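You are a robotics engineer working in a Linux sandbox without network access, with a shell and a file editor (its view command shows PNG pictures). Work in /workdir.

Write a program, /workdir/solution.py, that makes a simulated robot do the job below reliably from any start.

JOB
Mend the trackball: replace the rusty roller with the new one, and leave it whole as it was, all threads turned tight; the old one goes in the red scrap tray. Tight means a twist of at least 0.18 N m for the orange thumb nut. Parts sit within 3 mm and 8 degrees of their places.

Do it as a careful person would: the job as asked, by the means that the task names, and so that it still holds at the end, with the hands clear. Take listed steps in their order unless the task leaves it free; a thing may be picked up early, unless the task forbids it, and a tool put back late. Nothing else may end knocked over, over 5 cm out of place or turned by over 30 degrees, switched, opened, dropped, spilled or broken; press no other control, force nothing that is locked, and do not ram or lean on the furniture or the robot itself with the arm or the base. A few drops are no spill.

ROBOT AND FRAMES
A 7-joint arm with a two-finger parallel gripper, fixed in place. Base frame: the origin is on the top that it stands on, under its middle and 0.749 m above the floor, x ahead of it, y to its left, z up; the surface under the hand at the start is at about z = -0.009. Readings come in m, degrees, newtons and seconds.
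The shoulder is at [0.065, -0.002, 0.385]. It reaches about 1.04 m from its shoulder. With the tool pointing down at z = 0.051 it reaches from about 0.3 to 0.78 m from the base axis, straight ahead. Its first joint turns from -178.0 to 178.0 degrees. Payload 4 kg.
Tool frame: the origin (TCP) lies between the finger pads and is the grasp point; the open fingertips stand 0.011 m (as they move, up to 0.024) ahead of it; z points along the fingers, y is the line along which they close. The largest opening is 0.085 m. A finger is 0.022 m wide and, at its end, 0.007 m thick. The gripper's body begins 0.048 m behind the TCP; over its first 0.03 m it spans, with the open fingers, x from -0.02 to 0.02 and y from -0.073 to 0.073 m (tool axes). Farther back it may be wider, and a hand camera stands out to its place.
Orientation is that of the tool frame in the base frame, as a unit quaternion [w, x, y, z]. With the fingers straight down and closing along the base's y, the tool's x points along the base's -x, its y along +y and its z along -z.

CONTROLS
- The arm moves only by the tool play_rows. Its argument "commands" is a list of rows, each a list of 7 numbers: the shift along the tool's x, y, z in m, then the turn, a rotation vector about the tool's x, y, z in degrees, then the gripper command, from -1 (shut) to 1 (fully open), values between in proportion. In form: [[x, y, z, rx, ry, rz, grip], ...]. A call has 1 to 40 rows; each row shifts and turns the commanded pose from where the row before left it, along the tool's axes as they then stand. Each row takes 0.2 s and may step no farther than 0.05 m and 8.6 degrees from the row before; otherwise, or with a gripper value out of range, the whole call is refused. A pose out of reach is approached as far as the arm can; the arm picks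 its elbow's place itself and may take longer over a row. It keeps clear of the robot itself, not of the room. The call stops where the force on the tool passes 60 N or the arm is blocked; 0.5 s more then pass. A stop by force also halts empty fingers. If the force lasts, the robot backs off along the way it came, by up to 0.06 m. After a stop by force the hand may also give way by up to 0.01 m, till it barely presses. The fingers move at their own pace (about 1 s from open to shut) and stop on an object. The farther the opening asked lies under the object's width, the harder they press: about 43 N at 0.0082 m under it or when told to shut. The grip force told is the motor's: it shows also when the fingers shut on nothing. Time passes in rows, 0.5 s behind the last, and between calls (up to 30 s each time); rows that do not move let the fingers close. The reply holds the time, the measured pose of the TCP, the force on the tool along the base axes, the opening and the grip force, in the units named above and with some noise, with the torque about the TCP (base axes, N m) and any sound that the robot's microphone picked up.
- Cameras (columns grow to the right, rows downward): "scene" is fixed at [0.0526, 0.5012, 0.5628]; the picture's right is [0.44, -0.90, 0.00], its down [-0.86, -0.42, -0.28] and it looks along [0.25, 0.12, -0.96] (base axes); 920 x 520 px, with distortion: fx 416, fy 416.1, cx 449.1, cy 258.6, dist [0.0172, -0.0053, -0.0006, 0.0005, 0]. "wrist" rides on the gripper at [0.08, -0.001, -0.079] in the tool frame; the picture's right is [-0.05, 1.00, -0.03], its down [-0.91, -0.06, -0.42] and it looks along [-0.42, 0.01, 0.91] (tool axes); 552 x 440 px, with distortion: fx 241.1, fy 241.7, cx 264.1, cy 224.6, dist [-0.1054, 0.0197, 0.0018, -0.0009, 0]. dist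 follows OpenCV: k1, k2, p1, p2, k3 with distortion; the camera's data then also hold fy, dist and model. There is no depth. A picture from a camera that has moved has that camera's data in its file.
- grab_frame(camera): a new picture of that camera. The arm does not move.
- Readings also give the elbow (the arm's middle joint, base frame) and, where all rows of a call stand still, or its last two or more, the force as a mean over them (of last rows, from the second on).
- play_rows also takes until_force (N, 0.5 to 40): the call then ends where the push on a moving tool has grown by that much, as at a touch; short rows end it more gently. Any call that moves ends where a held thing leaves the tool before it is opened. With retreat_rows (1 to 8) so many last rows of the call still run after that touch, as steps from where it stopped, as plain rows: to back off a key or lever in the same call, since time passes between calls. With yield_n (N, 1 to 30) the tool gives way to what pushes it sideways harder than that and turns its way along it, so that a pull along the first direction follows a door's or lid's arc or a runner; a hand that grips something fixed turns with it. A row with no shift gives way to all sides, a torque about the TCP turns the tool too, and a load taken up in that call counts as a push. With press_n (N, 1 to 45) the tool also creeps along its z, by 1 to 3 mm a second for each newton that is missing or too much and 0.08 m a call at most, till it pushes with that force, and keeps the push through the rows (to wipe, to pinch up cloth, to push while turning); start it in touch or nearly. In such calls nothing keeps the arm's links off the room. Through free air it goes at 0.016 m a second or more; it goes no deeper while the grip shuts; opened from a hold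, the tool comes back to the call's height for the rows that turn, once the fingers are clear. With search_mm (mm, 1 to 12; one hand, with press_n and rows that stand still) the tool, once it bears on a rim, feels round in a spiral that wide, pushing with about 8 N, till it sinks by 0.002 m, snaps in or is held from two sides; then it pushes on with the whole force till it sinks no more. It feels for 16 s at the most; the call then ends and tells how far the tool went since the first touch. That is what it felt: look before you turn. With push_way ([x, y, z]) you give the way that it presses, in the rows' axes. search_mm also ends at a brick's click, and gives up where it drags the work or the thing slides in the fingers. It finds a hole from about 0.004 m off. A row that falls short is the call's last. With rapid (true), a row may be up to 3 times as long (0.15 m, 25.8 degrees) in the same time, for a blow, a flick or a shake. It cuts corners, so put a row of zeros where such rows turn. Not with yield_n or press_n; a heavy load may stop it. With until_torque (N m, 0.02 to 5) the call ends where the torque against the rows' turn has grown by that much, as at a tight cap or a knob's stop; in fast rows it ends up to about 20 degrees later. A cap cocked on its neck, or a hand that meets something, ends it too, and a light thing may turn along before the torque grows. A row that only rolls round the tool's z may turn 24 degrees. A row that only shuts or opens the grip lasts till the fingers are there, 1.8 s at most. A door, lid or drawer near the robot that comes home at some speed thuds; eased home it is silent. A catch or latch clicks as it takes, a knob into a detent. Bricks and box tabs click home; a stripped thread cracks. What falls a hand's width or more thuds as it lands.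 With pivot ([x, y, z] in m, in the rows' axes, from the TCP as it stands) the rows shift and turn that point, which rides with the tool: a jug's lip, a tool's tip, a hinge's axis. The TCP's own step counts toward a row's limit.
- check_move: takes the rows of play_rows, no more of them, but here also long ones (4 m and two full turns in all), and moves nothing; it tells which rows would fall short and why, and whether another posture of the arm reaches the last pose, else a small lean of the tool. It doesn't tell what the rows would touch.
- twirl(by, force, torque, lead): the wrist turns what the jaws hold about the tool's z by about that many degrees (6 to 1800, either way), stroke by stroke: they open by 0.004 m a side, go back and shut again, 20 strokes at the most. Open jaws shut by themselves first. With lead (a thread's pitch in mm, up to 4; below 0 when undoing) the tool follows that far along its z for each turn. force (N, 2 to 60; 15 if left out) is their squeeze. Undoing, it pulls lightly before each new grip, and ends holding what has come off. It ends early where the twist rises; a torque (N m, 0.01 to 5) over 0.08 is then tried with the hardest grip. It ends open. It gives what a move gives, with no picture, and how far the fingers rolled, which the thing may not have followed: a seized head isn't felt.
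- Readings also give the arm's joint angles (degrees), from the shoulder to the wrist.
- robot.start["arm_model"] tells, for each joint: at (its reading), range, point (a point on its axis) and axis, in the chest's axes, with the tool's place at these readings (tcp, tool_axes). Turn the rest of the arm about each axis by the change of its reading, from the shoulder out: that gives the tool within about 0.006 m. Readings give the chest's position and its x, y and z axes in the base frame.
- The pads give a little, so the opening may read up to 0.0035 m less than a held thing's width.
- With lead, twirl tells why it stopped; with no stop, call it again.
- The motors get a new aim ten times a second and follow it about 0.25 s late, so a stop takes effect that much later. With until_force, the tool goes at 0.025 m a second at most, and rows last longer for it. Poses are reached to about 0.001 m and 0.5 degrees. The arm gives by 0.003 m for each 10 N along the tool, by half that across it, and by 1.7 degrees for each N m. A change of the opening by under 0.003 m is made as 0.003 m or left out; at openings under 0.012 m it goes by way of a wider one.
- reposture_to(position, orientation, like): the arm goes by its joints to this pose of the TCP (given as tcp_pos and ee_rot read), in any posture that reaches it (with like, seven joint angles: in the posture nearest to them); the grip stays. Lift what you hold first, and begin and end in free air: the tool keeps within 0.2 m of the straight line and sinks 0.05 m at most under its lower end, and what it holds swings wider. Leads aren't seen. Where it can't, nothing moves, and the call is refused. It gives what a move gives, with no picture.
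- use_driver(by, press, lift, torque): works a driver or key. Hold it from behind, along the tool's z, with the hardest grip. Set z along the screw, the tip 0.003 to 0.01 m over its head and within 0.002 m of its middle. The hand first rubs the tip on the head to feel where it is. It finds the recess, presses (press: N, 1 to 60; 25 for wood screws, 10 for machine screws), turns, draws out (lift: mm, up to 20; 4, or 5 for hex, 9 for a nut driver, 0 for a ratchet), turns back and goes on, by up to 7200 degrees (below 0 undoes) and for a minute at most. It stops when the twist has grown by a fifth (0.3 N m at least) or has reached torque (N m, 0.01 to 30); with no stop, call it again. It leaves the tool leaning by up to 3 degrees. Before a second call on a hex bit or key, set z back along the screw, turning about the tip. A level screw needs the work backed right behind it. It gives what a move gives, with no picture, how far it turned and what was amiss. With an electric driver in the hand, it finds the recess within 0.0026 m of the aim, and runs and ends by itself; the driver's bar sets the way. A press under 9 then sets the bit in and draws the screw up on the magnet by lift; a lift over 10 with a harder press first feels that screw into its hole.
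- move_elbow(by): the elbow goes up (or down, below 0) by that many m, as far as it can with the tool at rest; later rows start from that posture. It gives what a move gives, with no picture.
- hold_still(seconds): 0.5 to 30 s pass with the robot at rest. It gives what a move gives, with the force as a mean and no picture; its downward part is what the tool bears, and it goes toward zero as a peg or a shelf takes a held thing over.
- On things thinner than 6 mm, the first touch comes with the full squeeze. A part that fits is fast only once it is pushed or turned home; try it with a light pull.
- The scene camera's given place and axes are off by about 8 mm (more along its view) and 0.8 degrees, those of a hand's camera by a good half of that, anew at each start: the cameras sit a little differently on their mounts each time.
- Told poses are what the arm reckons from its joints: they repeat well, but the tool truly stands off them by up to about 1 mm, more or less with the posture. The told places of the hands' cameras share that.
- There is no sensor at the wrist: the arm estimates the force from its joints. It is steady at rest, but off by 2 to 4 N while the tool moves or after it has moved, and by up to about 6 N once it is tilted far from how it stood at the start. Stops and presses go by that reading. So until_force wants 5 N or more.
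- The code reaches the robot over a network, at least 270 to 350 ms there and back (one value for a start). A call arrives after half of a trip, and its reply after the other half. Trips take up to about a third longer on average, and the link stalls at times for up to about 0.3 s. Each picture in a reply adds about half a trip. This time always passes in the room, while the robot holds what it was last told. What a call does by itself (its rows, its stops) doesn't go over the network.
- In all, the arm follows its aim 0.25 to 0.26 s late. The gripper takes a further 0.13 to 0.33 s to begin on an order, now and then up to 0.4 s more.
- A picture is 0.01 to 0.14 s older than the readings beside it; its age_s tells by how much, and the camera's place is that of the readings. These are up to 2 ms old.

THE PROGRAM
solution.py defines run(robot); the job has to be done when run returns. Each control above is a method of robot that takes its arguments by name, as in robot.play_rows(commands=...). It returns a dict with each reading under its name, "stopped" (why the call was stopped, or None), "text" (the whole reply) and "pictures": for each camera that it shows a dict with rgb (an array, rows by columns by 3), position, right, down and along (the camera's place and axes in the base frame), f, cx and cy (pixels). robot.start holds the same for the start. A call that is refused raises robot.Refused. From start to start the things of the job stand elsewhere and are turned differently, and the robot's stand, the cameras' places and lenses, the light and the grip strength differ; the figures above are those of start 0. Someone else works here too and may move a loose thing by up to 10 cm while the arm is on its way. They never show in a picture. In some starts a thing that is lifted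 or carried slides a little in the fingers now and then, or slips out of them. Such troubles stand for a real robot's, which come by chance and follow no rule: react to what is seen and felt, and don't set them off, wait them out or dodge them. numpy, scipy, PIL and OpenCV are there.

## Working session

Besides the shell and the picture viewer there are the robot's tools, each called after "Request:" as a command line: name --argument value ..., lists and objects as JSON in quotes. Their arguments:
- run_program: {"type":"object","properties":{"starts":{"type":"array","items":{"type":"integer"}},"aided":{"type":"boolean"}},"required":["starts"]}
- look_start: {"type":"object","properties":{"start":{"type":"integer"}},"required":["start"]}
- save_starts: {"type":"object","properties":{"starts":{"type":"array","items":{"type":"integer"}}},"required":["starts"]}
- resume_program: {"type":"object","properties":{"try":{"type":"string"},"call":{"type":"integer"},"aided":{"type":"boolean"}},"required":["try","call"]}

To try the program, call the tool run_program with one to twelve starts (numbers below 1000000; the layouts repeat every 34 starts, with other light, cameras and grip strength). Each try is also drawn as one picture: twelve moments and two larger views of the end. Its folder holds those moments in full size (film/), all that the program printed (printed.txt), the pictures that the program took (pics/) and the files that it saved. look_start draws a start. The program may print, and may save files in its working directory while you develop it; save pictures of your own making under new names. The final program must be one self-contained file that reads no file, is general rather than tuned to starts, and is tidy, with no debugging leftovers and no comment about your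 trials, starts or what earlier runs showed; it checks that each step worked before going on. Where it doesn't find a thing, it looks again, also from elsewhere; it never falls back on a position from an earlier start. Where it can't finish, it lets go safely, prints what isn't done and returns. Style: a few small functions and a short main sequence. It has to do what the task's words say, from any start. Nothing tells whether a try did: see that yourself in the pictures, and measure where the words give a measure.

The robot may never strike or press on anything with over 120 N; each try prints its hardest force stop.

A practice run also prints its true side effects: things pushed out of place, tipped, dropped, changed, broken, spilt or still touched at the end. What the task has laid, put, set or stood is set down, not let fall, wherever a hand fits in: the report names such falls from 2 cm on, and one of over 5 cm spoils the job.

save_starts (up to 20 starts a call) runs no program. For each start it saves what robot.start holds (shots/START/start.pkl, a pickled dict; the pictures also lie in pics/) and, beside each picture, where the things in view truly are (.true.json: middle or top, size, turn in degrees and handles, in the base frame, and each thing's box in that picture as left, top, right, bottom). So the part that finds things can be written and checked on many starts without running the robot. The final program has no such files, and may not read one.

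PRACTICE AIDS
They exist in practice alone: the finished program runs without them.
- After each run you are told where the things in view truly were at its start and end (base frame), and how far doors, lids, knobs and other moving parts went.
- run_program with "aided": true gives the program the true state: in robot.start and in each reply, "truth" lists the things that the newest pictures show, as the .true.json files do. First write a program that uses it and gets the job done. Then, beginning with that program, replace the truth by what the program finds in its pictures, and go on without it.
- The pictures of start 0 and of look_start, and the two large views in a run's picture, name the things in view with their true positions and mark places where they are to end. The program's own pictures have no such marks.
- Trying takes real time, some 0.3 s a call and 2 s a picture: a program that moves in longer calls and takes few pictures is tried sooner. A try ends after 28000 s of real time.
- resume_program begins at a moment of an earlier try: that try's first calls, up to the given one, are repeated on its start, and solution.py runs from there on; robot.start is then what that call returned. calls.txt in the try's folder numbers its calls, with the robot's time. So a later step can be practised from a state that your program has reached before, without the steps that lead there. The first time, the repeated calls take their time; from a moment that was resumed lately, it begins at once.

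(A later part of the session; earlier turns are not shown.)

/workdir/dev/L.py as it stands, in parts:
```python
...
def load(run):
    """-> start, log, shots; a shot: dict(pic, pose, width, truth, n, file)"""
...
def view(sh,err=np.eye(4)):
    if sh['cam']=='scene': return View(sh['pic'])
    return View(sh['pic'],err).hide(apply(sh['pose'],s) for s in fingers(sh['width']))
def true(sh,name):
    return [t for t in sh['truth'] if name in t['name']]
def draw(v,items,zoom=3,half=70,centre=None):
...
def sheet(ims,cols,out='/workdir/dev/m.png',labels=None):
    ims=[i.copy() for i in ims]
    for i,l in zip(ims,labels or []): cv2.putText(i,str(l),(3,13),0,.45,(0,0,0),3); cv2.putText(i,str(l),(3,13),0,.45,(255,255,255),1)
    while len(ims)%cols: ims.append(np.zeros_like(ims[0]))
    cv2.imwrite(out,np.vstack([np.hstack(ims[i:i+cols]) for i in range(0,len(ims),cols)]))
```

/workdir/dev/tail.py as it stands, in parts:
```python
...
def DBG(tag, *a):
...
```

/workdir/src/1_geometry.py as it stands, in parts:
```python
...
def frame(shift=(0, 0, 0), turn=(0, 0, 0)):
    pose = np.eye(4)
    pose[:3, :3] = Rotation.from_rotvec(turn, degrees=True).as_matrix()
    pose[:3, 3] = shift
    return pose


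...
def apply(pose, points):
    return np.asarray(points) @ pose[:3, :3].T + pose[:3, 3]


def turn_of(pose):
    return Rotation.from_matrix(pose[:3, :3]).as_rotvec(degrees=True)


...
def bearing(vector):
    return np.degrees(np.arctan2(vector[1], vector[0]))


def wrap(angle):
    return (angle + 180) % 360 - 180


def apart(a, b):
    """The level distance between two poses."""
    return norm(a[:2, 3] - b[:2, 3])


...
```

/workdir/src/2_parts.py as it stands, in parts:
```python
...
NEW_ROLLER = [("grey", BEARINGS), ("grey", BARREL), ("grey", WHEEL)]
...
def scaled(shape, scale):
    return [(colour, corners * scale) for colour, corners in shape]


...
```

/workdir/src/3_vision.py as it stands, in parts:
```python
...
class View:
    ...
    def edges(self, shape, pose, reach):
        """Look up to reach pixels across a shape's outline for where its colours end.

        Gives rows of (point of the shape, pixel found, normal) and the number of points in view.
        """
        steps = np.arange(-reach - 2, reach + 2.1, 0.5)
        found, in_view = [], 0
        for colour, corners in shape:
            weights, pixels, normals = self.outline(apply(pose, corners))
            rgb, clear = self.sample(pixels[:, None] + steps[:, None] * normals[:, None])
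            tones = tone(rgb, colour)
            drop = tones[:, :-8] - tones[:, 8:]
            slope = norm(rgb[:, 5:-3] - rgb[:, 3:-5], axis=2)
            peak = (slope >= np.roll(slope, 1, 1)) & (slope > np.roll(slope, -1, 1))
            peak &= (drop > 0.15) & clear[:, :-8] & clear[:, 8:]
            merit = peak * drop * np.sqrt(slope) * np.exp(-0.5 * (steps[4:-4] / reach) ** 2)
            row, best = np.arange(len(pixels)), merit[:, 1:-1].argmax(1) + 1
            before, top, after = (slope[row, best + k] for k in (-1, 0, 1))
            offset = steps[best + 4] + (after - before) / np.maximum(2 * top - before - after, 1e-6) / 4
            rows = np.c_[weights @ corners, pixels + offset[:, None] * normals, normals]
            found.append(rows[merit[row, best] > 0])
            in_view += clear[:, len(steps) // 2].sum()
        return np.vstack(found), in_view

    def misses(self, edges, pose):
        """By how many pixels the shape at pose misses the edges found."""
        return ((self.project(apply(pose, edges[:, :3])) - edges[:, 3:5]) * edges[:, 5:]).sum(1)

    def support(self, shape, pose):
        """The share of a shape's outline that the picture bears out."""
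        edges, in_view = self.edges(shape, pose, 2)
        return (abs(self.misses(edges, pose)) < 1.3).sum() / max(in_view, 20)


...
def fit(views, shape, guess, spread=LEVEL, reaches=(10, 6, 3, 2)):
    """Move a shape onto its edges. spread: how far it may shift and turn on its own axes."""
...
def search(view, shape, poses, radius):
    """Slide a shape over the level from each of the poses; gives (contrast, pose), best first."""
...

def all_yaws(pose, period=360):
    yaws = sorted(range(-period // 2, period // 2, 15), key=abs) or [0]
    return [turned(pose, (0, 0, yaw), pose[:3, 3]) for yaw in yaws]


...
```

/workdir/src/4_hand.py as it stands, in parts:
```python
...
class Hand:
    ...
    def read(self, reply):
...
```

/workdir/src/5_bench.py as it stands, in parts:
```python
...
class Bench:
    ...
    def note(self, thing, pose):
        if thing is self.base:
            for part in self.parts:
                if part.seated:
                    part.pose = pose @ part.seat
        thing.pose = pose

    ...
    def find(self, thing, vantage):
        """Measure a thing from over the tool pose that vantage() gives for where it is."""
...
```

```bash
cd /workdir && cat src/5_bench.py
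```

```text
# ---------------------------------------------------------------- finding, taking and putting

STILL = [np.eye(4)]
ANY_YAW = [spin(yaw) for yaw in range(0, 360, 15)]
ANY_SIDE_UP = [frame(turn=(angle, 0, 0)) for angle in range(-30, 31, 10)]


@dataclass(eq=False)
class Thing:
    name: str
    shape: list
    pose: np.ndarray = None     # where it was last seen or put
    period: int = 360           # the turn after which it looks the same
    width: float = 0            # between the fingers
    grips: list = None          # poses of the fingertips, in its own frame
    seat: np.ndarray = None     # its place, in the frame of the trackball's base
    seated: bool = False
    spot: np.ndarray = None     # where it waits on the table

    @property
    def opening(self):
        return self.width + 13


def grips_at(point, depth, turns):
    """Grips that close along y on a point of a part, for each of its like turns."""
    return [turn @ upright(point, yaw) @ frame(turn=(0, pitch, 0)) @ frame((0, 0, depth))
            for turn in turns for yaw in (0, 180) for pitch in range(-24, 25, 4)]


def at_fingertips(grip, width):
    return grip @ frame((0, 0, -fingertip(width)))


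class Bench:
    """What is known of the things on the table, and the ways to move them."""

    def __init__(self, hand):
        self.hand = hand
        self.table, self.scale = -5.0, 1.0
        self.base = Thing("trackball", CLOSED, period=180)
        self.scrap_tray = Thing("scrap tray", SCRAP_TRAY, period=90)
        self.spares_tray = Thing("spares tray", SPARES_TRAY, period=180)
        self.fixtures = list(STAND)
        self.parts = []
        self.held = self.grasp = None

    def sized(self, pose):
        return shifted(pose, pose[:3, 3] * (self.scale - 1))

    def add_part(self, name, shape, period, width, point, depth, turns, seat=None):
        part = Thing(name, scaled(shape, self.scale), period=period, width=width * self.scale,
                     grips=grips_at(np.multiply(point, self.scale), depth * self.scale, turns))
        if seat is not None:
            part.seat, part.seated = self.sized(seat), True
            part.pose = self.base.pose @ part.seat
        self.parts.append(part)
        return part

    def note(self, thing, pose):
        if thing is self.base:
            for part in self.parts:
                if part.seated:
                    part.pose = pose @ part.seat
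        thing.pose = pose

    def wide_views(self, near):
        """Pictures of the table from more and more places."""
        hand = self.hand
        yield hand.overview()
        for turn, roll in ((0, 90), (0, -90), (25, 90), (-25, -90)):
            place = frame(SHOULDER, (0, 0, azimuth(near) + turn)) @ frame((500, 0, 0))
            hand.hover(place, roll, SURVEY_HEIGHT)
            yield hand.look()

    def seek(self, thing, shape, views=()):
        """Find a large thing and its size roughly, anywhere in reach."""
        anywhere = all_yaws(frame((SHOULDER[0], 0, self.table)), thing.period)
        for view in chain(views, self.wide_views(self.hand.pose)):
            contrast, guess = search(view, shape, anywhere, 900)[0]
            if contrast > 0.3 and view.shows(apply(guess, corners_of(shape))).mean() > 0.7:
                shapes = [scaled(shape, size) for size in np.arange(0.88, 1.11, 0.025)]
                fits = [(sized, fit([view], sized, guess)) for sized in shapes]
                thing.shape, thing.pose = max(fits, key=lambda found: view.support(*found))
                DBG('seek', thing, view, thing.pose, round(float(contrast), 2), round(view.support(thing.shape, thing.pose), 2), round(corners_of(thing.shape)[:, 0].max() * 2))
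                return
        raise Trouble(f"the {thing.name} is nowhere to be seen")

    def look_past(self, thing):
        """A picture in which what the hand holds, and what could be taken for thing, is hidden."""
        shapes = [posed(part.shape, part.pose) for part in self.parts
                  if part.name == thing.name and part is not thing]
        if self.held:
            shapes.append(posed(self.held.shape, self.hand.pose @ self.grasp))
        return self.hand.look().hide(corners_of(shape) for shape in shapes)

    def spot(self, thing, view, radius=130):
        """Measure a thing in a picture, at or near its last place. True if it is there."""
        contrast, guess = search(view, thing.shape, all_yaws(thing.pose, thing.period), radius)[0]
        stayed, moved = (fit([view], thing.shape, pose) for pose in (thing.pose, guess))
        supports = [view.support(thing.shape, pose) for pose in (stayed, moved)]
        found = max(supports) > 0.4 and contrast > 0.25
        DBG('spot', thing, view, stayed if supports[0] > supports[1] else moved, np.round(supports, 2), round(float(contrast), 2))
        if found:
            self.note(thing, stayed if supports[0] > supports[1] else moved)
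        return found

    def find(self, thing, vantage):
        """Measure a thing from over the tool pose that vantage() gives for where it is."""
        more = self.wide_views(self.base.pose)
        for _ in range(8):
            before = thing.pose
            self.hand.travel(vantage())
            view = self.look_past(thing)
            if self.spot(thing, view):
                if apart(thing.pose, before) < 15:
                    return view
            elif not any(self.spot(thing, wide, 400) for wide in more):
                break
        raise Trouble(f"the {thing.name} is nowhere to be seen")

    def skyline(self, centre, without):
        """Maps of how high things stand round centre, with wider and wider margins."""
        solids = self.fixtures + posed(scaled(BASE + POSTS, self.scale), self.base.pose)
        solids += posed(rim_of(self.scrap_tray.shape), self.scrap_tray.pose)
        for part in self.parts:
            if part is not without:
                solids += posed(part.shape, part.pose)
        heights = np.full((601, 601), self.table - 3, np.float32)
        for _, corners in sorted(solids, key=lambda solid: solid[1][:, 2].max()):
            paint(heights, (corners - centre)[:, :2] + 300, corners[:, 2].max())
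        return [cv2.dilate(heights, cv2.getStructuringElement(cv2.MORPH_ELLIPSE, (size, size)))
                for size in (1, 7, 15)]

    def handiest(self, part, tools):
        """Of tool poses for a part, the one that is most upright, roomy and easy on the wrist."""
        tools = [tool for tool in tools if in_reach(tool)]
        if not tools:
            raise Trouble(f"the {part.name} is out of reach")
        centre = tools[0][:3, 3]
        maps, points = self.skyline(centre, part), hand_points(part.opening)

        def bother(tool):
            where = apply(tool, points)
            column, row = np.clip((where - centre)[:, :2] + 300.5, 0, 600).astype(int).T
            hits = [(heights[row, column] > where[:, 2]).sum() for heights in maps]
            lean = norm(turn_between(tool[:3, 2], -UP))
            return np.dot(np.power(hits, 0.2), (60, 20, 4)) + lean + (roll_of(tool) / 90) ** 2

        tool = min(tools, key=bother)
        DBG('handiest', part.name, round(bother(tool)), 'lean', round(norm(turn_between(tool[:3, 2], -UP))), 'roll', round(roll_of(tool)))
        return tool

    def grip_for(self, part):
        return self.handiest(part, [at_fingertips(part.pose @ grip, part.width) for grip in part.grips])

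    def take(self, part):
        """Close the fingers on a part, wherever it now is."""
        hand = self.hand
        hand.rise()
        hand.set_fingers(max(part.opening, 60))
        self.find(part, lambda: self.grip_for(part))
        if part.seated and apart(part.pose, self.base.pose @ part.seat) > 10:
            self.find(self.base, lambda: upright(self.base.pose[:3, 3], bearing(hand.pose[:, 0])))
            self.find(part, lambda: self.grip_for(part))
        tool = self.grip_for(part)
        hand.opening = part.opening
        hand.travel(tool)
        top = apply(inv(tool) @ part.pose, corners_of(part.shape))[:, 2].min()
        hand.settle(tool @ frame((0, 0, top - fingertip(part.width) - 6)), 0.7)
        hand.feel(tool, 12, 5)
        if hand.pose[2, 3] - tool[2, 3] > 3:
            raise Trouble(f"something is in the way at the {part.name}")
        hand.set_fingers(0)
        if abs(hand.width - part.width) > 2.5:
            hand.set_fingers(part.opening)
            raise Trouble(f"the fingers missed the {part.name}")
        self.held = part
        self.grasp = frame((inv(hand.pose) @ tool)[:3, 3] * [1, 0, 1]) @ inv(tool) @ part.pose

    def check_grasp(self):
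        """See whether the part is still in the fingers, and whether it has slid there."""
        hand, part = self.hand, self.held
        if hand.width < part.width - 4:
            raise Trouble(f"the {part.name} slipped out of the fingers")
        view, shape = hand.look(), posed(part.shape, self.grasp)
        play = (2, 0.5, 2, 2, 3, 1) if np.ptp(corners_of(part.shape)) > 100 else (0, 0, 1, 0, 0, 0)
        poses = [fit([view], shape, raised(hand.pose, -by), play, (5, 2)) for by in (0, 3, 6, 9)]
        pose = max(poses, key=lambda pose: view.support(shape, pose))
        DBG('grasp', part, view, pose @ self.grasp, (inv(hand.pose) @ pose)[:3, 3].round(1), turn_of(inv(hand.pose) @ pose).round(1), round(view.support(shape, hand.pose), 2), round(view.support(shape, pose), 2), hand.pose @ self.grasp)
        if view.support(shape, pose) > view.support(shape, hand.pose) + 0.25:
            self.grasp = inv(hand.pose) @ pose @ self.grasp

    def tool_for(self, goals):
        """The handiest tool pose that puts the held part at one of the goals."""
        return self.handiest(self.held, [goal @ inv(self.grasp) for goal in goals])

    def lower(self, tool, depth, force=7, within=0.7):
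        """Feel down the last depth to a tool pose. Gives by how much the tool stopped short."""
        self.hand.settle(raised(tool, depth), within)
        self.hand.feel(raised(tool, -6), force)
        DBG('lower', self.held.name, (self.hand.pose - tool)[:3, 3].round(1))
        return self.hand.pose[2, 3] - tool[2, 3]

    def release(self):
        part, self.held = self.held, None
        part.pose = self.hand.pose @ self.grasp
        self.hand.set_fingers(part.opening)
        self.hand.go(line(self.hand.pose, self.hand.pose @ frame((0, 0, -25)), 15))

    def set_down(self, goals):
        part, goal = self.held, self.tool_for(goals) @ self.grasp
        self.hand.travel(goal @ inv(self.grasp))
        self.check_grasp()
        if self.lower(goal @ inv(self.grasp), 16) > 8:
            raise Trouble(f"something lies where the {part.name} was to be set down")
        self.release()
        part.pose = goal
```

```bash
cd /workdir && cat src/6_job.py; cat dev/build.sh dev/tail.py dev/L.py
```

```text
# ---------------------------------------------------------------- the job

STROKE = 120        # a stroke on a nut turns the wrist this far to either side
THREAD = 6          # how far a nut runs down its stud
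TIGHT = 0.25        # N m


def survey(bench):
    """Measure the trackball, the table's height and the hand's camera. Gives the high pictures."""
    hand, base = bench.hand, bench.base
    side = np.copysign(90, hand.roll)
    bench.seek(base, CLOSED)
    hand.hover(base.pose, side, SURVEY_HEIGHT, (-40, 0, 0))
    views = [hand.look()]
    bench.seek(base, CLOSED, views)
    for roll, offset in ((side, (-40, 60, 0)), (side, (-10, -60, 0)), (0, (-40, 0, 0)), (-side, (0, 0, 0))):
        hand.hover(base.pose, roll, offset=offset)
        views.append(hand.look())
    lid, height = posed(COVER, frame((0, 0, -4))), NUT_SEATS[0][2, 3]
    pose, scale, error = calibrate(views, lid, raised(base.pose, height), 1, np.eye(4))

    touch = at_fingertips(upright(apply(pose, (48 * scale, 38 * scale, 0)), bearing(hand.pose[:, 0])), 0)
    hand.set_fingers(0)
    hand.travel(touch)
    hand.go(line(hand.pose, raised(touch, 18)))
    if not hand.feel(raised(touch, -18), 8, 1.5):
        raise Trouble("the cover was not felt")
    pose[2, 3] = hand.pose[2, 3] - fingertip(0)
    hand.rise()
    hand.opening = WIDE
    hand.hover(base.pose, -side, SURVEY_HEIGHT, (-40, 0, 0))
    views.append(hand.look())

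    pose, scale, error = calibrate(views, lid, pose, scale, error)
    DBG('survey', pose[:3, 3].round(1), round(scale, 3), error[:3, 3].round(1), turn_of(error).round(2), [round(view.support(scaled(lid, scale), pose), 2) for view in views])
    if min(view.support(scaled(lid, scale), pose) for view in views) < 0.4:
        raise Trouble("the pictures of the trackball don't agree")
    base.pose, base.shape = raised(pose, -height * scale), scaled(CLOSED[:-1], scale)
    bench.table, bench.scale = base.pose[2, 3], scale
    hand.camera_error, hand.cruise = error, bench.table + 150
    return views[0], views[-1]


def plan_spots(bench, views, shapes):
    """Places on the table for parts of these shapes to wait at."""
    taken = [apply(bench.base.pose, corners_of(BASE) * bench.scale * [1, 1, 0])]
    chart = Chart(views, taken[0])
    if len(chart.leaflet):
        bench.fixtures.append(("grey", chart.leaflet + 120 * UP))
    spots = []
    for shape in shapes:
        room, spot = chart.spot_for(scaled(shape, bench.scale), taken)
        DBG('spot_for', round(room), spot[:2, 3].round())
        if room < -10:
            raise Trouble("there is no room on the table for the parts")
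        spots.append(spot)
        taken.append(apply(spot, corners_of(shape) * bench.scale))
    return spots


def unscrew(bench, nut):
    hand = bench.hand
    hand.regrip(-STROKE, nut.opening - 3)
    for stroke in range(20):
        hand.follow(hand.rolling(STROKE))
        start = hand.pose
        if stroke >= 8:
            if hand.tug(3.2) and not hand.feel(raised(start, 16), 10, 3):
                bench.grasp = frame((0, 0, -THREAD)) @ bench.grasp
                return
            hand.go([raised(hand.pose, -3.2)])
        hand.regrip(-STROKE, nut.opening - 3)
    raise Trouble("a thumb nut does not come off")


def unplug(bench, sensor):
    hand = bench.hand
    start = hand.pose
    for pull in (10, 15, 20):
        if hand.tug(pull):
            return
        hand.go(line(hand.pose, raised(hand.pose, -pull), 3))
    raise Trouble("the sensor does not come out")


def lift_out(bench, part, loosen=None):
    """Get a part into the fingers, from its seat or from wherever it lies."""
    if bench.held is not part:
        bench.take(part)
    if part.seated and loosen:
        loosen(bench, part)
    part.seated = False
    bench.hand.go(line(bench.hand.pose, raised(bench.hand.pose, 15), 4))


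def take_off(bench, part, loosen=None):
    lift_out(bench, part, loosen)
    turns = [spin(0), spin(180)] if part.period == 180 else ANY_YAW
    bench.set_down([part.spot @ turn for turn in turns])


def look_inside(bench):
    """Tell the open base's front from its back."""
    base, before = bench.base, bench.base.pose
    sensors = [solid for seat in SENSOR_SEATS for solid in posed(SENSOR, seat)]
    base.shape, base.period = scaled(BASE, bench.scale), 360
    bench.find(base, lambda: upright(base.pose[:3, 3], azimuth(base.pose)) @ frame((-40, 0, 0)))
    if base.pose[:3, 0] @ before[:3, 0] < 0:
        for part in bench.parts:
            part.seat = spin(180) @ part.seat


def rusty_seat(bench):
    """Which of the two seats holds the rusty roller."""
    base = bench.base
    for roll in (0, 90, -90):
        view = bench.find(base, lambda: upright(base.pose[:3, 3], azimuth(base.pose) + roll) @ frame((-40, 0, 0)))
        barrel = box(range(-11, 12), range(-4, 5), [6]) * bench.scale
        pixels = np.array([view.project(apply(base.pose @ bench.sized(seat), barrel)) for seat in ROLLER_SEATS])
        rust = tone(view.sample(pixels)[0], "rust").mean(1)
        DBG('rust', rust.round(2))
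        if abs(rust[0] - rust[1]) > 0.25:
            return rust.argmax()
    raise Trouble("neither roller looks rusty")


def scrap(bench, roller):
    tray = bench.scrap_tray

    def goals():
        return [tray.pose @ frame((x, y, 4 + 12.7 * bench.scale)) @ yaw @ side
                for x in (-20, 0, 20) for y in (-20, 0, 20) for yaw in ANY_YAW[::2] for side in ANY_SIDE_UP]

    lift_out(bench, roller)
    bench.find(tray, lambda: bench.tool_for(goals()))
    bench.set_down(goals())


def bring(bench, part, turns=STILL):
    """Bring a part over its seat. Gives the tool pose that seats it."""
    def tool():
        return bench.tool_for([bench.base.pose @ part.seat @ turn for turn in turns])

    lift_out(bench, part)
    view = bench.find(bench.base, tool)
    bench.check_grasp()
    return tool(), view


def press_home(bench, part, point, forces=()):
    """Press on a point of a part with the shut fingers, and feel that it is down in its seat."""
    hand, seat = bench.hand, bench.base.pose @ part.seat
    top = seat @ bench.sized(upright(point, 0))
    home = bench.handiest(part, [at_fingertips(top @ turn, 0) for turn in ANY_YAW[::6]])
    hand.rise()
    hand.set_fingers(0)
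    hand.travel(home)
    hand.settle(raised(home, 14), 1.5)
    hand.feel(raised(home, -6), 8)
    DBG('touch', part.name, (hand.pose - home)[:3, 3].round(1))
    for force in forces:
        hand.stand(8, press_n=force, yield_n=2)
        DBG('press', force, (hand.pose - home)[:3, 3].round(1))
    if abs(hand.pose[2, 3] - home[2, 3]) > 2:
        raise Trouble(f"the {part.name} is not down in its seat")
    part.pose, part.seated = seat, True
    hand.rise()


def put_in(bench, part, depth, top, turns=STILL):
    tool, _ = bring(bench, part, turns)
    for nudge in ((0, 0), (1.2, 0), (-1.2, 0), (0, 1.2), (0, -1.2)):
        if bench.lower(shifted(tool, (tool @ bench.grasp)[:3, :2] @ nudge), depth, within=0.5) < 6:
            bench.release()
            return press_home(bench, part, top)
    raise Trouble(f"the {part.name} does not go into its place")


def plug_in(bench, sensor):
    hand = bench.hand
    tool, _ = bring(bench, sensor)
    if bench.lower(tool, 14, within=0.3) > 5:
        hand.stand(5, press_n=8, search_mm=3)
        DBG('searched', (hand.pose - tool)[:3, 3].round(1))
        if hand.pose[2, 3] - tool[2, 3] > 5:
            raise Trouble("the sensor does not find its socket")
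    bench.release()
    press_home(bench, sensor, (0, 0, 33.1), (20, 35, 45))


def nip_up(hand, nut):
    """Turn a nut on a little in the same grip and let go. Gives the twist that it withstood."""
    twists = []
    for _ in range(6):
        hand.follow(hand.rolling(hand.roll - 5))
        twists.append(hand.twist)
    hand.set_fingers(nut.opening - 3)
    DBG('nip', np.round(np.array(twists) - hand.twist, 2), hand.twist)
    return max(twists) - hand.twist


def screw_on(bench, nut):
    hand = bench.hand
    tool, view = bring(bench, nut, [spin(90), spin(-90)])
    seat = bench.base.pose @ nut.seat
    stud = fit([view], scaled(STUD_END, bench.scale), seat, (1, 1, 0, 0, 0, 0), (3, 2))
    DBG('stud', Thing('stud', scaled(STUD_END, bench.scale)), view, stud, (stud - seat)[:2, 3].round(1))
    tool = shifted(tool, (stud - seat)[:3, 3] + THREAD * UP)
    if bench.lower(tool, 13, 12, 0.3) > 3:
        hand.stand(5, press_n=10, search_mm=3)
        DBG('searched', (hand.pose - tool)[:3, 3].round(1))
        if hand.pose[2, 3] - tool[2, 3] > 3:
            raise Trouble("a thumb nut does not find its stud")
    bench.held, nut.seated, nut.pose = None, True, seat
    idle = np.inf
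    for _ in range(16):
        if hand.follow(hand.rolling(-STROKE, 12), until_torque=0.3) or hand.twist > idle + 0.15:
            if nip_up(hand, nut) > TIGHT:
                return press_home(bench, nut, (0, 0, 15.4))
        else:
            idle = hand.twist
        hand.regrip(STROKE, nut.opening - 3)
    raise Trouble("a thumb nut does not get tight")


def attempt(step, bench, *arguments):
    """Do a step, starting it afresh if it goes wrong."""
    hand = bench.hand
    for tries_left in (2, 1, 0):
        try:
            DBG('STEP', step.__name__, *[a.name for a in arguments if isinstance(a, Thing)])
            return step(bench, *arguments)
        except Trouble as trouble:
            print(f"{step.__name__}: {trouble}")
            DBG('TROUBLE', trouble)
            if not tries_left:
                raise
            if bench.held and (bench.held.seated or hand.width < bench.held.width - 4):
                hand.set_fingers(bench.held.opening)
                bench.held = None
            hand.rise()


def mend(bench):
    views = attempt(survey, bench)
    bench.seek(bench.scrap_tray, SCRAP_TRAY, views)
    bench.seek(bench.spares_tray, SPARES_TRAY, views)
    nuts = [bench.add_part("thumb nut", NUT, 0, 24.6, (0, 0, 7.7), 4.7, ANY_YAW[:12], seat) for seat in NUT_SEATS]
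    cover = bench.add_part("cover", COVER, 180, 8, (0, 54.2, 12), 5, [spin(0), spin(180)], COVER_SEAT)
    ball = bench.add_part("ball", BALL, 0, 57.2, (0, 0, 0), 8, ANY_YAW[:12], BALL_SEAT)
    cover.spot, sensor_spot, nuts[0].spot, nuts[1].spot = plan_spots(bench, views, (COVER, SENSOR, NUT, NUT))
    for nut in nuts:
        attempt(take_off, bench, nut, unscrew)
    attempt(take_off, bench, cover)
    attempt(look_inside, bench)
    sensors = [bench.add_part("sensor", SENSOR, 360, 18, (0, 0, 26), 7, STILL, seat) for seat in SENSOR_SEATS]
    ball.spot = cover.pose @ bench.sized(frame((0, 0, 28.6)))
    attempt(take_off, bench, ball)
    worn = attempt(rusty_seat, bench)
    sensor = sensors[worn]
    sensor.spot = sensor_spot
    attempt(take_off, bench, sensor, unplug)
    rusty = bench.add_part("rusty roller", RUSTY_ROLLER, 180, 15.8, (0, 0, 0), 7, ANY_SIDE_UP, ROLLER_SEATS[worn])
    attempt(scrap, bench, rusty)
    new = bench.add_part("new roller", NEW_ROLLER, 360, 15.8, (0, 0, 0), 7, ANY_SIDE_UP)
    new.seat, new.pose = rusty.seat, raised(bench.spares_tray.pose, 20 * bench.scale)
    attempt(put_in, bench, new, 18, (0, 0, 7.9), ANY_SIDE_UP)
    attempt(plug_in, bench, sensor)
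    attempt(put_in, bench, ball, 14, (0, 0, 28.6), ANY_YAW)
    attempt(put_in, bench, cover, 26, (48, 38, 4))
    bench.base.shape, bench.base.period = scaled(CLOSED[:-1], bench.scale), 180
    for nut in nuts:
        attempt(screw_on, bench, nut)


def run(robot):
    bench = Bench(Hand(robot))
    try:
        mend(bench)
    except Trouble as trouble:
        print(f"Not finished: {trouble}.")
#!/bin/bash
cd /workdir
if [ "$1" = final ]; then cat src/[0-9]*.py | grep -v '^ *DBG(' > solution.py; else cat src/[0-9]*.py dev/tail.py > solution.py; fi
python3 -m py_compile solution.py; python3 -m pyflakes solution.py 2>/dev/null; wc -l solution.py


# ---- development logging
import pickle as _pk, time as _tm
_run = run
class _Spy:
    def __init__(s, r): s.r = r; s.start = r.start; s.Refused = r.Refused; s.n = 0; s.log = []; s.f = open("log.txt", "w")
    def __getattr__(s, name):
        def call(**kw):
            import inspect
            who = '<'.join(f.function for f in inspect.stack(0)[1:7] if f.function not in ('follow', 'run', '<module>', 'go', 'stand'))
            o = getattr(s.r, name)(**kw); s.n += 1
            s.log.append((name, kw, {k: ({c: {a: b for a, b in p.items() if a != 'rgb'} for c, p in v.items()} if k == 'pictures' else v) for k, v in o.items()}))
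            opt = {k: v for k, v in kw.items() if k != 'commands'}
            if 'tcp_pos' in o:
                ex = [l[:90] for l in o['text'].split('\n') if not l.startswith(('chest', 'elbow', 'ee_rot', 'joint', 't:', 'tcp', 'wrist', 'mean', 'gr'))]
                print(s.n, 't%.0f' % o['t'], who, len(kw.get('commands', [])), opt or '', np.round(np.multiply(o['tcp_pos'], 1e3), 1).tolist(), 'F', o.get('mean force', o['wrist_force']), 'T', o['wrist_torque'][2], 'w%.1f' % (o['gripper_width'] * 1e3), 'j', [round(x) for x in o['joint angles']], *ex, file=s.f, flush=True)
            else:
                print(s.n, who, opt, file=s.f, flush=True)
            return o
        return call
def run(robot):
    global SPY
    SPY = _Spy(robot); t0 = _tm.time(); c0 = _tm.process_time()
    try: _run(SPY)
    finally:
        _pk.dump((robot.start, SPY.log), open("log.pkl", "wb"))
        print('calls', SPY.n, 'real %.0f' % (_tm.time() - t0), 'cpu %.0f' % (_tm.process_time() - c0))
def DBG(tag, *a):
    a = list(a); extra = ''
    if len(a) > 2 and isinstance(a[1], View):
        th, v, pose = a[:3]; a = [th.name] + a[3:]
        old = a.pop() if np.shape(a[-1]) == (4, 4) else None
        px = v.project(apply(pose, corners_of(th.shape))); c = (px.min(0) + px.max(0)) / 2; half = min(np.ptp(px, axis=0).max() / 2 + 18, 300); z = 150 / half; o = c - half
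        im = np.clip(v.rgb[:, :, ::-1], 0, 255).astype(np.uint8).copy(); im[v.clear == 0] = im[v.clear == 0] * .8 + [0, 25, 0]
        im = cv2.warpAffine(im, np.array([[z, 0, -o[0] * z], [0, z, -o[1] * z]]), (300, 300), flags=cv2.INTER_CUBIC)
        for P, col in ((old, (255, 255, 255)), (pose, (255, 255, 0))):
            if P is not None:
                for _, k in th.shape:
                    for p in v.outline(apply(P, k))[1]: cv2.circle(im, tuple(int(x) for x in np.round((p - o) * z)), 1, col, -1)
        for e in v.edges(th.shape, pose, 2)[0]: cv2.circle(im, tuple(int(x) for x in np.round((e[3:5] - o) * z)), 1, (255, 0, 255), -1)
        cv2.imwrite('d%03d_%s_%s.png' % (SPY.n, tag, th.name.replace(' ', '')), im)
        k = corners_of(NEW_ROLLER if 'roller' in th.name else th.shape); mid = apply(pose, (k.min(0) + k.max(0)) / 2)
        tr = [o for n, _, o in SPY.log if n == 'grab_frame'][-1].get('truth') or []
        tr = [t for t in tr if {'trackball': 'trackball base', 'ball': 'red ball'}.get(th.name, th.name) in t['name'] and 'centre' in t]
        extra = 'at %s y%.0f' % (mid.round(1).tolist(), bearing(pose[:, 0]))
        if tr:
            t = min(tr, key=lambda t: norm(np.multiply(t['centre'], 1e3) - mid))
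            extra += ' err %s dy%.0f tilt%s' % ((mid - np.multiply(t['centre'], 1e3)).round(1).tolist(), wrap(bearing(pose[:, 0]) - t['yaw']), t.get('tilt'))
    print('  #', SPY.n, tag, *a, extra, file=SPY.f, flush=True)
np.set_printoptions(suppress=True, legacy='1.25') if np.__version__ >= '2' else np.set_printoptions(suppress=True)
import os; os.environ['OMP_NUM_THREADS']='1'
import pickle,json,time,glob,sys
exec(''.join(open(f).read() for f in sorted(glob.glob('/workdir/src/[0-9]*.py'))))
np.set_printoptions(precision=2,suppress=True,linewidth=170)
def load(run):
    """-> start, log, shots; a shot: dict(pic, pose, width, truth, n, file)"""
    d=glob.glob(f'/workdir/runs/{run}')[0]
    start,log=pickle.load(open(d+'/log.pkl','rb'))
    files=sorted([f for f in glob.glob(d+'/pics/*.png')],key=lambda f:int(os.path.basename(f).split('_')[0]))
    files=files[-sum(n=='grab_frame' for n,_,_ in log):]
    shots=[];last=start
    for i,(n,kw,o) in enumerate(log,1):
        if 'tcp_pos' in o: last=o
        if n=='grab_frame':
            f=files[len(shots)]; p=dict(o['pictures'][kw['camera']]); p['rgb']=cv2.imread(f)[:,:,::-1]
            P=frame(np.multiply(last['tcp_pos'],1e3)); P[:3,:3]=Rotation.from_quat(np.roll(last['ee_rot'],-1)).as_matrix()
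            shots.append(dict(pic=p,pose=P,width=last['gripper_width']*1e3,truth=o.get('truth'),n=i,file=f,cam=kw['camera']))
    return start,log,shots
def view(sh,err=np.eye(4)):
    if sh['cam']=='scene': return View(sh['pic'])
    return View(sh['pic'],err).hide(apply(sh['pose'],s) for s in fingers(sh['width']))
def true(sh,name):
    return [t for t in sh['truth'] if name in t['name']]
def draw(v,items,zoom=3,half=70,centre=None):
    im=np.clip(v.rgb[:,:,::-1],0,255).astype(np.uint8).copy(); im[v.clear==0]=im[v.clear==0]*.8+[45,15,0]
    if centre is None: centre=v.project(apply(items[0][1],np.vstack([c for _,c in items[0][0]]).mean(0)))
    o=centre-half
    im=cv2.warpAffine(im,np.array([[zoom,0,-o[0]*zoom],[0,zoom,-o[1]*zoom]],float),(int(2*half*zoom),)*2,flags=cv2.INTER_CUBIC)
    for shape,pose in items:
        for c,k in shape:
            for p in v.outline(apply(pose,k))[1]: cv2.circle(im,tuple(int(x) for x in np.round((p-o)*zoom)),1,(255,255,0),-1)
        for e in v.edges(shape,pose,2)[0]: cv2.circle(im,tuple(int(x) for x in np.round((e[3:5]-o)*zoom)),1,(255,0,255),-1)
    return im
def sheet(ims,cols,out='/workdir/dev/m.png',labels=None):
    ims=[i.copy() for i in ims]
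    for i,l in zip(ims,labels or []): cv2.putText(i,str(l),(3,13),0,.45,(0,0,0),3); cv2.putText(i,str(l),(3,13),0,.45,(255,255,255),1)
    while len(ims)%cols: ims.append(np.zeros_like(ims[0]))
    cv2.imwrite(out,np.vstack([np.hstack(ims[i:i+cols]) for i in range(0,len(ims),cols)]))
```

```bash
cd /workdir && cat dev/t_new.py; cat dev/slides.py; ls runs; nproc; cat runs/017_start1/printed.txt | head -20
```

```text
exec(open('/workdir/dev/L.py').read())
res=pickle.load(open('/workdir/dev/cal16.pkl','rb')); cases=[]
for s,(B,sc,err) in res.items():
    if s in (1,13): continue
    st,log,sh=load(f'016_start{s}')
    cases+=[(s,sh[k],frame(err[:3,3]) if s==21 else err,sc,B[2,3]) for k in (5,6)]
st,log,sh=load('017_start7'); cases+=[(7,x,frame((-1,1.2,-7.6),(-.35,.05,-.3)),.976,55.4-60.7) for x in sh if x['n'] in (179,181,190)]
for s,x,err,sc,z in cases:
    v=view(x,err); t=true(x,'new roller')[0]; c=np.multiply(t['centre'],1e3); shape=scaled(NEW_ROLLER,sc)
    f=search(v,shape,all_yaws(frame((c[0]+20,c[1]-20,z+20*sc))),130)
    p=fit([v],shape,f[0][1]); fl=max(a for a,q in f if q[:3,0]@p[:3,0]<0)
    print(s,'%.2f flipped %.2f'%(f[0][0],fl),(apply(p,(3.85*sc,0,0))-c)@p[:3,:2],'%.1f'%wrap(bearing(p[:,0])-t['yaw']),'sup %.2f'%v.support(shape,p), 'wheel %.2f / %.2f'%(v.support(shape[2:],p),v.support(shape[2:],fit([v],shape,p@frame((7.7,0,0),(0,0,180))))))
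exec(open('/workdir/dev/L.py').read())
import re
def P(o):
    T=frame(np.multiply(o['tcp_pos'],1e3)); T[:3,:3]=Rotation.from_quat(np.roll(o['ee_rot'],-1)).as_matrix(); return T
for d in sorted(glob.glob('/workdir/runs/'+sys.argv[1])):
    st,log,shots=load(os.path.basename(d)); out=[]
    for m in re.finditer(r'# (\d+) grasp ([a-z ]+?) [\[\d-]',open(d+'/log.txt').read()):
        n,name=int(m[1]),{'ball':'red ball'}.get(m[2],m[2])
        sh=[s for s in shots if s['n']<=n][-1]
        k=n-1
        while not(log[k][0]=='play_rows' and log[k][1]['commands'][-1][6]>-1): k-=1
        b=[s for s in shots if s['n']<=k+1][-1]; G=P([o for _,_,o in log[k+1:] if 'tcp_pos' in o][0])
        near=lambda s,T:min(true(s,name),key=lambda t:norm(np.multiply(t['centre'],1e3)-T[:3,3]))
        try: t0,t1=near(b,G),near(sh,sh['pose'])
        except ValueError: continue
        e=apply(inv(sh['pose']),np.multiply(t1['centre'],1e3))-apply(inv(G),np.multiply(t0['centre'],1e3))
        if norm(e)>1.6 or len(sys.argv)>2: out.append('%d %s %s t%s'%(n,name[-6:],e.round().astype(int).tolist(),t1['tilt']))
    print(d[-7:],'; '.join(out))
002_start1
004_start0
005_start0
006_start0
007_start0
008_start0
009_start0
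010_start0
011_start0
012_start0
013_start0
014_start0
015_start0
016_start1
016_start13
016_start2
016_start21
016_start29
016_start30
016_start4
016_start8
017_start1
017_start2
017_start30
017_start7
2
plug_in: a move ended early (stopped in row 2: the force on the tool passed its limit at 61 N (the readings are from after the stop); the commanded pose is now the measured one)
plug_in: the sensor does not find its socket
plug_in: the sensor does not find its socket
Not finished: the sensor does not find its socket.
calls 231 real 627 cpu 7
```

View /workdir/start0/pics/000_scene.png

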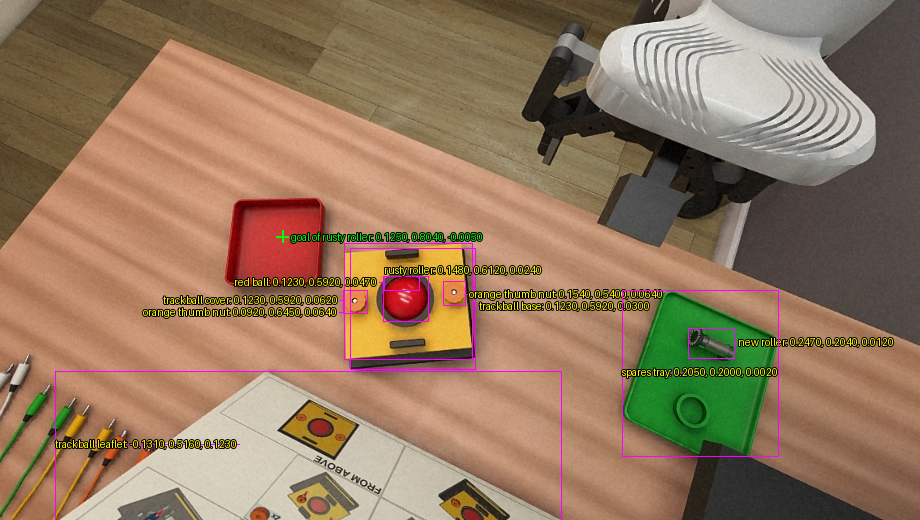

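```bash
cd /workdir && python3 - <<'E'
import re
p='src/3_vision.py'; s=open(p).read()
s=s.replace('''        Gives rows of (point of the shape, pixel found, normal) and the number of points in view.
        """
        steps = np.arange(-reach - 2, reach + 2.1, 0.5)
        found, in_view = [], 0''','''        Gives rows of (point of the shape, pixel found, normal, share of its solid's outline),
        and how many outlines are in view.
        """
        steps = np.arange(-reach - 2, reach + 2.1, 0.5)
        found, in_view = [], 0''')
s=s.replace('''            rows = np.c_[weights @ corners, pixels + offset[:, None] * normals, normals]
            found.append(rows[merit[row, best] > 0])
            in_view += clear[:, len(steps) // 2].sum()''','''            shares = np.ones(len(row)) / len(row)
            rows = np.c_[weights @ corners, pixels + offset[:, None] * normals, normals, shares]
            found.append(rows[merit[row, best] > 0])
            in_view += clear[:, len(steps) // 2].mean()''')
s=s.replace("* edges[:, 5:]).sum(1)","* edges[:, 5:7]).sum(1)")
s=s.replace("return (abs(self.misses(edges, pose)) < 1.3).sum() / max(in_view, 20)","return edges[abs(self.misses(edges, pose)) < 1.3, 7].sum() / max(in_view, 0.3 * len(shape))")
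s=s.replace('''def all_yaws(''','''def locate(view, shape, poses, radius):
    """The pose near one of poses that the picture bears out best, and how well."""
    guesses = []
    for contrast, pose in search(view, shape, poses, radius):
        if contrast > 0.2 and all(apart(pose, g) > 15 or norm(turn_of(inv(g) @ pose)) > 40 for g in guesses):
            guesses.append(pose)
    fits = [fit([view], shape, guess) for guess in poses[:1] + guesses[:5]]
    best = max(fits, key=lambda pose: view.support(shape, pose))
    return best, view.support(shape, best) * any(apart(best, guess) < 20 for guess in guesses)


def all_yaws(''')
open(p,'w').write(s)
E
cat > dev/t_new.py <<'E'
exec(open('/workdir/dev/L.py').read())
res=pickle.load(open('/workdir/dev/cal16.pkl','rb')); cases=[]
for s,(B,sc,err) in res.items():
    if s in (1,13): continue
    st,log,sh=load(f'016_start{s}')
    cases+=[(s,sh[k],frame(err[:3,3]) if s==21 else err,sc,B[2,3]) for k in (5,6)]
st,log,sh=load('017_start7'); cases+=[(7,x,frame((-1,1.2,-7.6),(-.35,.05,-.3)),.976,55.4-60.7) for x in sh if x['n'] in (179,181,190)]
ims=[]
for s,x,err,sc,z in cases:
    v=view(x,err); t=true(x,'new roller')[0]; c=np.multiply(t['centre'],1e3); shape=scaled(NEW_ROLLER,sc)
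    t0=time.time()
    p,sup=locate(v,shape,all_yaws(frame((c[0]+20,c[1]-20,z+20*sc))),130)
    print(s,(apply(p,(3.85*sc,0,0))-c)@p[:3,:3],'%.1f'%wrap(bearing(p[:,0])-t['yaw']),'sup %.2f'%sup, 'flip %.2f'%(v.support(shape,fit([v],shape,p@frame((7.7,0,0),(0,0,180))))),'%.1fs'%(time.time()-t0), t.get('tilt'))
    ims.append(draw(v,[(shape,p)],3,40))
sheet(ims,5)
E
python3 dev/t_new.py
```

```text
2 [-0.07 -0.99 -0.25] 1.0 sup 0.64 flip 0.48 0.4s 0
2 [-0.12 -1.21 -0.25] 0.8 sup 0.62 flip 0.40 0.4s 0
4 [ 0.54 -0.7  -0.08] -1.2 sup 0.70 flip 0.48 0.4s 0
4 [ 0.62 -1.04 -0.08] 0.0 sup 0.72 flip 0.45 0.4s 0
8 [-2.36 -0.45  0.13] 0.7 sup 0.57 flip 0.43 0.5s 0
8 [-0.55 -0.32  0.13] -0.6 sup 0.63 flip 0.47 0.5s 0
21 [-1.33  2.68 -0.  ] -3.4 sup 0.51 flip 0.35 0.4s 0
21 [-1.04  2.2  -0.  ] 2.1 sup 0.61 flip 0.50 0.4s 0
29 [-0.17 -0.14 -0.05] 0.0 sup 0.71 flip 0.48 0.4s 0
29 [ 0.15  0.08 -0.05] -0.5 sup 0.74 flip 0.43 0.4s 0
30 [-0.7   0.27 -0.42] 0.7 sup 0.70 flip 0.52 0.4s 0
30 [-0.65 -0.67 -0.42] 0.9 sup 0.67 flip 0.43 0.4s 0
7 [-0.07  0.65  0.22] -2.9 sup 0.50 flip 0.41 0.4s 0
7 [-0.29  0.53  0.22] -2.2 sup 0.62 flip 0.45 0.4s 0
7 [-0.32 -2.02  0.22] -0.4 sup 0.60 flip 0.46 0.4s 0
```

View /workdir/dev/m.png

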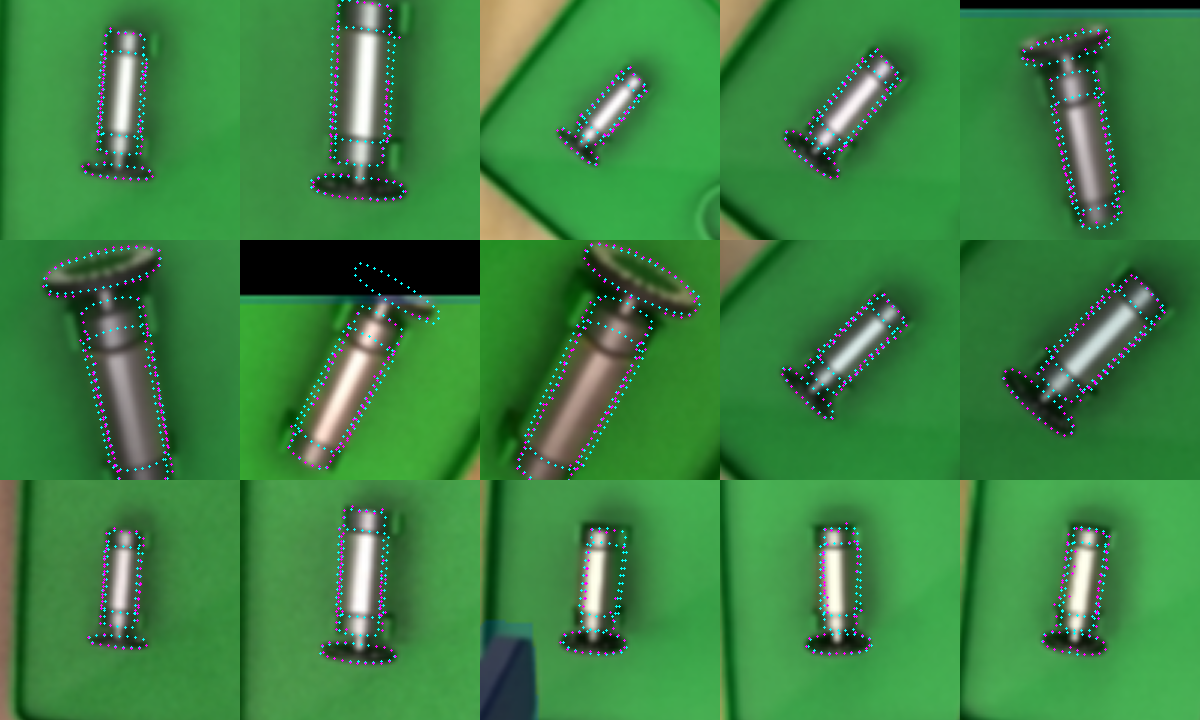

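```bash
cd /workdir && python3 - <<'E'
p='src/5_bench.py'; s=open(p).read()
a=s.index("        contrast, guess = search(view, thing.shape, all_yaws(thing.pose, thing.period), radius)[0]")
b=s.index("    def find(self")
s=s[:a]+'''        pose, support = locate(view, thing.shape, all_yaws(thing.pose, thing.period), radius)
        DBG('spot', thing, view, pose, round(float(support), 2))
        if support > 0.4:
            self.note(thing, pose)
        return support > 0.4

'''+s[b:]
open(p,'w').write(s)
E
dev/build.sh
```

```text
1155 solution.py
```

Request:
run_program --starts '[1,2,7,8]' --aided true

```text
start 1: the program ran to its end; ended at 768 s after 313 calls; force stops 0; side effects: tb cover is still touched; picture: runs/018_start1/film.png
truly, at the start (base frame, m): trackball base middle [0.331, 0.329, 0.031], turned 129.0 degrees; new roller middle [0.251, 0.146, 0.014], turned 82.0 degrees; red ball middle [0.331, 0.329, 0.048], turned 129.0 degrees; trackball cover middle [0.331, 0.329, 0.062], turned 129.0 degrees; orange thumb nut middle [0.368, 0.284, 0.063], turned 129.0 degrees; orange thumb nut middle [0.295, 0.373, 0.063], turned 129.0 degrees; scrap top [0.382, 0.697, -0.002], turned 54.0 degrees; spares tray middle [0.211, 0.147, 0.005], turned 82.0 degrees
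truly, at the end (base frame, m): trackball base middle [0.332, 0.328, 0.031], turned 129.0 degrees; new roller middle [0.353, 0.349, 0.026], turned 129.0 degrees; steel roller middle [0.348, 0.303, 0.026], turned -141.0 degrees; idler roller middle [0.303, 0.332, 0.026], turned 84.0 degrees; red ball middle [0.332, 0.328, 0.048], turned 129.0 degrees; trackball cover middle [0.561, 0.238, 0.306], turned -64.0 degrees; optical sensor middle [0.332, 0.375, 0.033], turned 129.0 degrees; optical sensor middle [0.322, 0.283, 0.033], turned -141.0 degrees; orange thumb nut middle [0.392, 0.5, 0.002], turned 153.0 degrees; orange thumb nut middle [0.425, 0.433, 0.002], turned 121.0 degrees; rusty roller middle [0.389, 0.678, 0.008], turned 27.0 degrees; scrap top [0.382, 0.697, -0.002], turned 54.0 degrees
put_in: the trackball is nowhere to be seen
put_in: the trackball is nowhere to be seen
put_in: the trackball is nowhere to be seen
Not finished: the trackball is nowhere to be seen.
calls 313 real 743 cpu 19

start 2: the program ran to its end; ended at 699 s after 286 calls; force stops 0; side effects: tb cover is still touched; picture: runs/018_start2/film.png
truly, at the start (base frame, m): trackball base middle [0.081, -0.465, 0.036], turned 133.0 degrees; new roller middle [0.188, -0.787, 0.019], turned 87.0 degrees; red ball middle [0.081, -0.465, 0.052], turned 133.0 degrees; trackball cover middle [0.081, -0.465, 0.066], turned 133.0 degrees; orange thumb nut middle [0.119, -0.506, 0.067], turned 133.0 degrees; orange thumb nut middle [0.042, -0.423, 0.067], turned 133.0 degrees; scrap top [0.046, -0.213, 0.004], turned 135.0 degrees; trackball leaflet middle [-0.16, -0.557, 0.132], turned 104.0 degrees; red lead plug middle [-0.252, -0.348, 0.005], turned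 113.0 degrees; red lead plug middle [-0.326, -0.314, 0.006], turned 58.0 degrees; orange lead plug middle [-0.284, -0.275, 0.005], turned 99.0 degrees; orange lead plug middle [-0.291, -0.235, 0.005], turned 99.0 degrees; red patch lead middle [-0.416, -0.359, 0.003]; yellow lead plug middle [-0.292, -0.213, 0.005], turned 99.0 degrees; orange patch lead middle [-0.415, -0.276, 0.002]; yellow lead plug middle [-0.299, -0.174, 0.005], turned 99.0 degrees
truly, at the end (base frame, m): trackball base middle [0.08, -0.464, 0.036], turned 133.0 degrees; new roller middle [0.099, -0.442, 0.031], turned 133.0 degrees; steel roller middle [0.097, -0.488, 0.031], turned -137.0 degrees; idler roller middle [0.051, -0.463, 0.031], turned 88.0 degrees; red ball middle [0.08, -0.464, 0.052], turned 145.0 degrees; trackball cover middle [-0.111, -0.414, 0.308], turned -22.0 degrees; optical sensor middle [0.077, -0.419, 0.037], turned 133.0 degrees; optical sensor middle [0.073, -0.509, 0.037], turned -137.0 degrees; orange thumb nut middle [0.02, -0.636, 0.007], turned 105.0 degrees; orange thumb nut middle [-0.032, -0.374, 0.007], turned 78.0 degrees; rusty roller middle [0.043, -0.237, 0.014], turned 78.0 degrees; scrap top [0.046, -0.213, 0.004], turned 135.0 degrees; trackball leaflet middle [-0.16, -0.557, 0.132], turned 104.0 degrees; red scrap tray middle [0.046, -0.213, 0.015], turned 135.0 degrees; red patch lead middle [-0.416, -0.359, 0.003]
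put_in: the trackball is nowhere to be seen
put_in: the trackball is nowhere to be seen
put_in: the trackball is nowhere to be seen
Not finished: the trackball is nowhere to be seen.
calls 286 real 678 cpu 18

start 7: the program ran to its end; ended at 793 s after 299 calls; force stops 0; side effects: tb cover is still touched; picture: runs/018_start7/film.png
truly, at the start (base frame, m): trackball base middle [0.255, 0.552, 0.031], turned -177.0 degrees; new roller middle [0.43, 0.738, 0.014], turned -126.0 degrees; red ball middle [0.255, 0.552, 0.047], turned -177.0 degrees; trackball cover middle [0.255, 0.552, 0.061], turned -177.0 degrees; orange thumb nut middle [0.311, 0.555, 0.063], turned -177.0 degrees; orange thumb nut middle [0.198, 0.549, 0.063], turned -177.0 degrees; scrap top [0.063, 0.249, -0.002], turned -156.0 degrees; trackball leaflet middle [0.464, 0.295, 0.127], turned -131.0 degrees; red scrap tray middle [0.063, 0.249, 0.008], turned -156.0 degrees
truly, at the end (base frame, m): trackball base middle [0.253, 0.551, 0.031], turned -176.0 degrees; new roller middle [0.248, 0.58, 0.026], turned -176.0 degrees; steel roller middle [0.282, 0.549, 0.026], turned -86.0 degrees; idler roller middle [0.234, 0.53, 0.026], turned 139.0 degrees; red ball middle [0.253, 0.551, 0.047], turned -177.0 degrees; trackball cover middle [0.373, 0.32, 0.309], turned 136.0 degrees; optical sensor middle [0.216, 0.577, 0.032], turned -176.0 degrees; optical sensor middle [0.284, 0.518, 0.032], turned -86.0 degrees; orange thumb nut middle [0.121, 0.485, 0.002], turned -164.0 degrees; orange thumb nut middle [0.394, 0.528, 0.002], turned 134.0 degrees; rusty roller middle [0.076, 0.276, 0.008], turned -95.0 degrees; scrap top [0.063, 0.249, -0.002], turned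 -156.0 degrees; trackball leaflet middle [0.464, 0.295, 0.127], turned -131.0 degrees
put_in: the trackball is nowhere to be seen
put_in: the trackball is nowhere to be seen
put_in: the trackball is nowhere to be seen
Not finished: the trackball is nowhere to be seen.
calls 299 real 792 cpu 17

start 8: the program ran to its end; ended at 703 s after 292 calls; force stops 0; side effects: tb cover is still touched; picture: runs/018_start8/film.png
truly, at the start (base frame, m): trackball base middle [0.329, 0.279, 0.032], turned 31.0 degrees; new roller middle [0.208, 0.123, 0.014], turned 49.0 degrees; red ball middle [0.329, 0.28, 0.048], turned 31.0 degrees; trackball cover middle [0.329, 0.279, 0.063], turned 31.0 degrees; orange thumb nut middle [0.279, 0.25, 0.064], turned 31.0 degrees; orange thumb nut middle [0.38, 0.309, 0.064], turned 31.0 degrees; scrap top [0.572, 0.557, -0.001], turned 31.0 degrees; spares tray middle [0.175, 0.146, 0.006], turned 49.0 degrees
truly, at the end (base frame, m): trackball base middle [0.328, 0.278, 0.032], turned 28.0 degrees; idler roller middle [0.337, 0.307, 0.027], turned -17.0 degrees; red ball middle [0.328, 0.278, 0.048], turned 36.0 degrees; trackball cover middle [0.327, 0.279, 0.124], turned 29.0 degrees; optical sensor middle [0.285, 0.296, 0.033], turned 118.0 degrees; orange thumb nut middle [0.495, 0.395, 0.002], turned -89.0 degrees; orange thumb nut middle [0.249, 0.391, 0.002], turned -60.0 degrees; rusty roller middle [0.551, 0.569, 0.009], turned 87.0 degrees; scrap top [0.573, 0.557, -0.001], turned 31.0 degrees; spares tray middle [0.175, 0.146, 0.006], turned 49.0 degrees; trackball leaflet middle [0.104, 0.529, 0.127], turned 53.0 degrees; red scrap tray middle [0.573, 0.557, 0.009], turned 31.0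 degrees
put_in: the trackball is nowhere to be seen
put_in: the trackball is nowhere to be seen
put_in: the trackball is nowhere to be seen
Not finished: the trackball is nowhere to be seen.
calls 292 real 706 cpu 18
```

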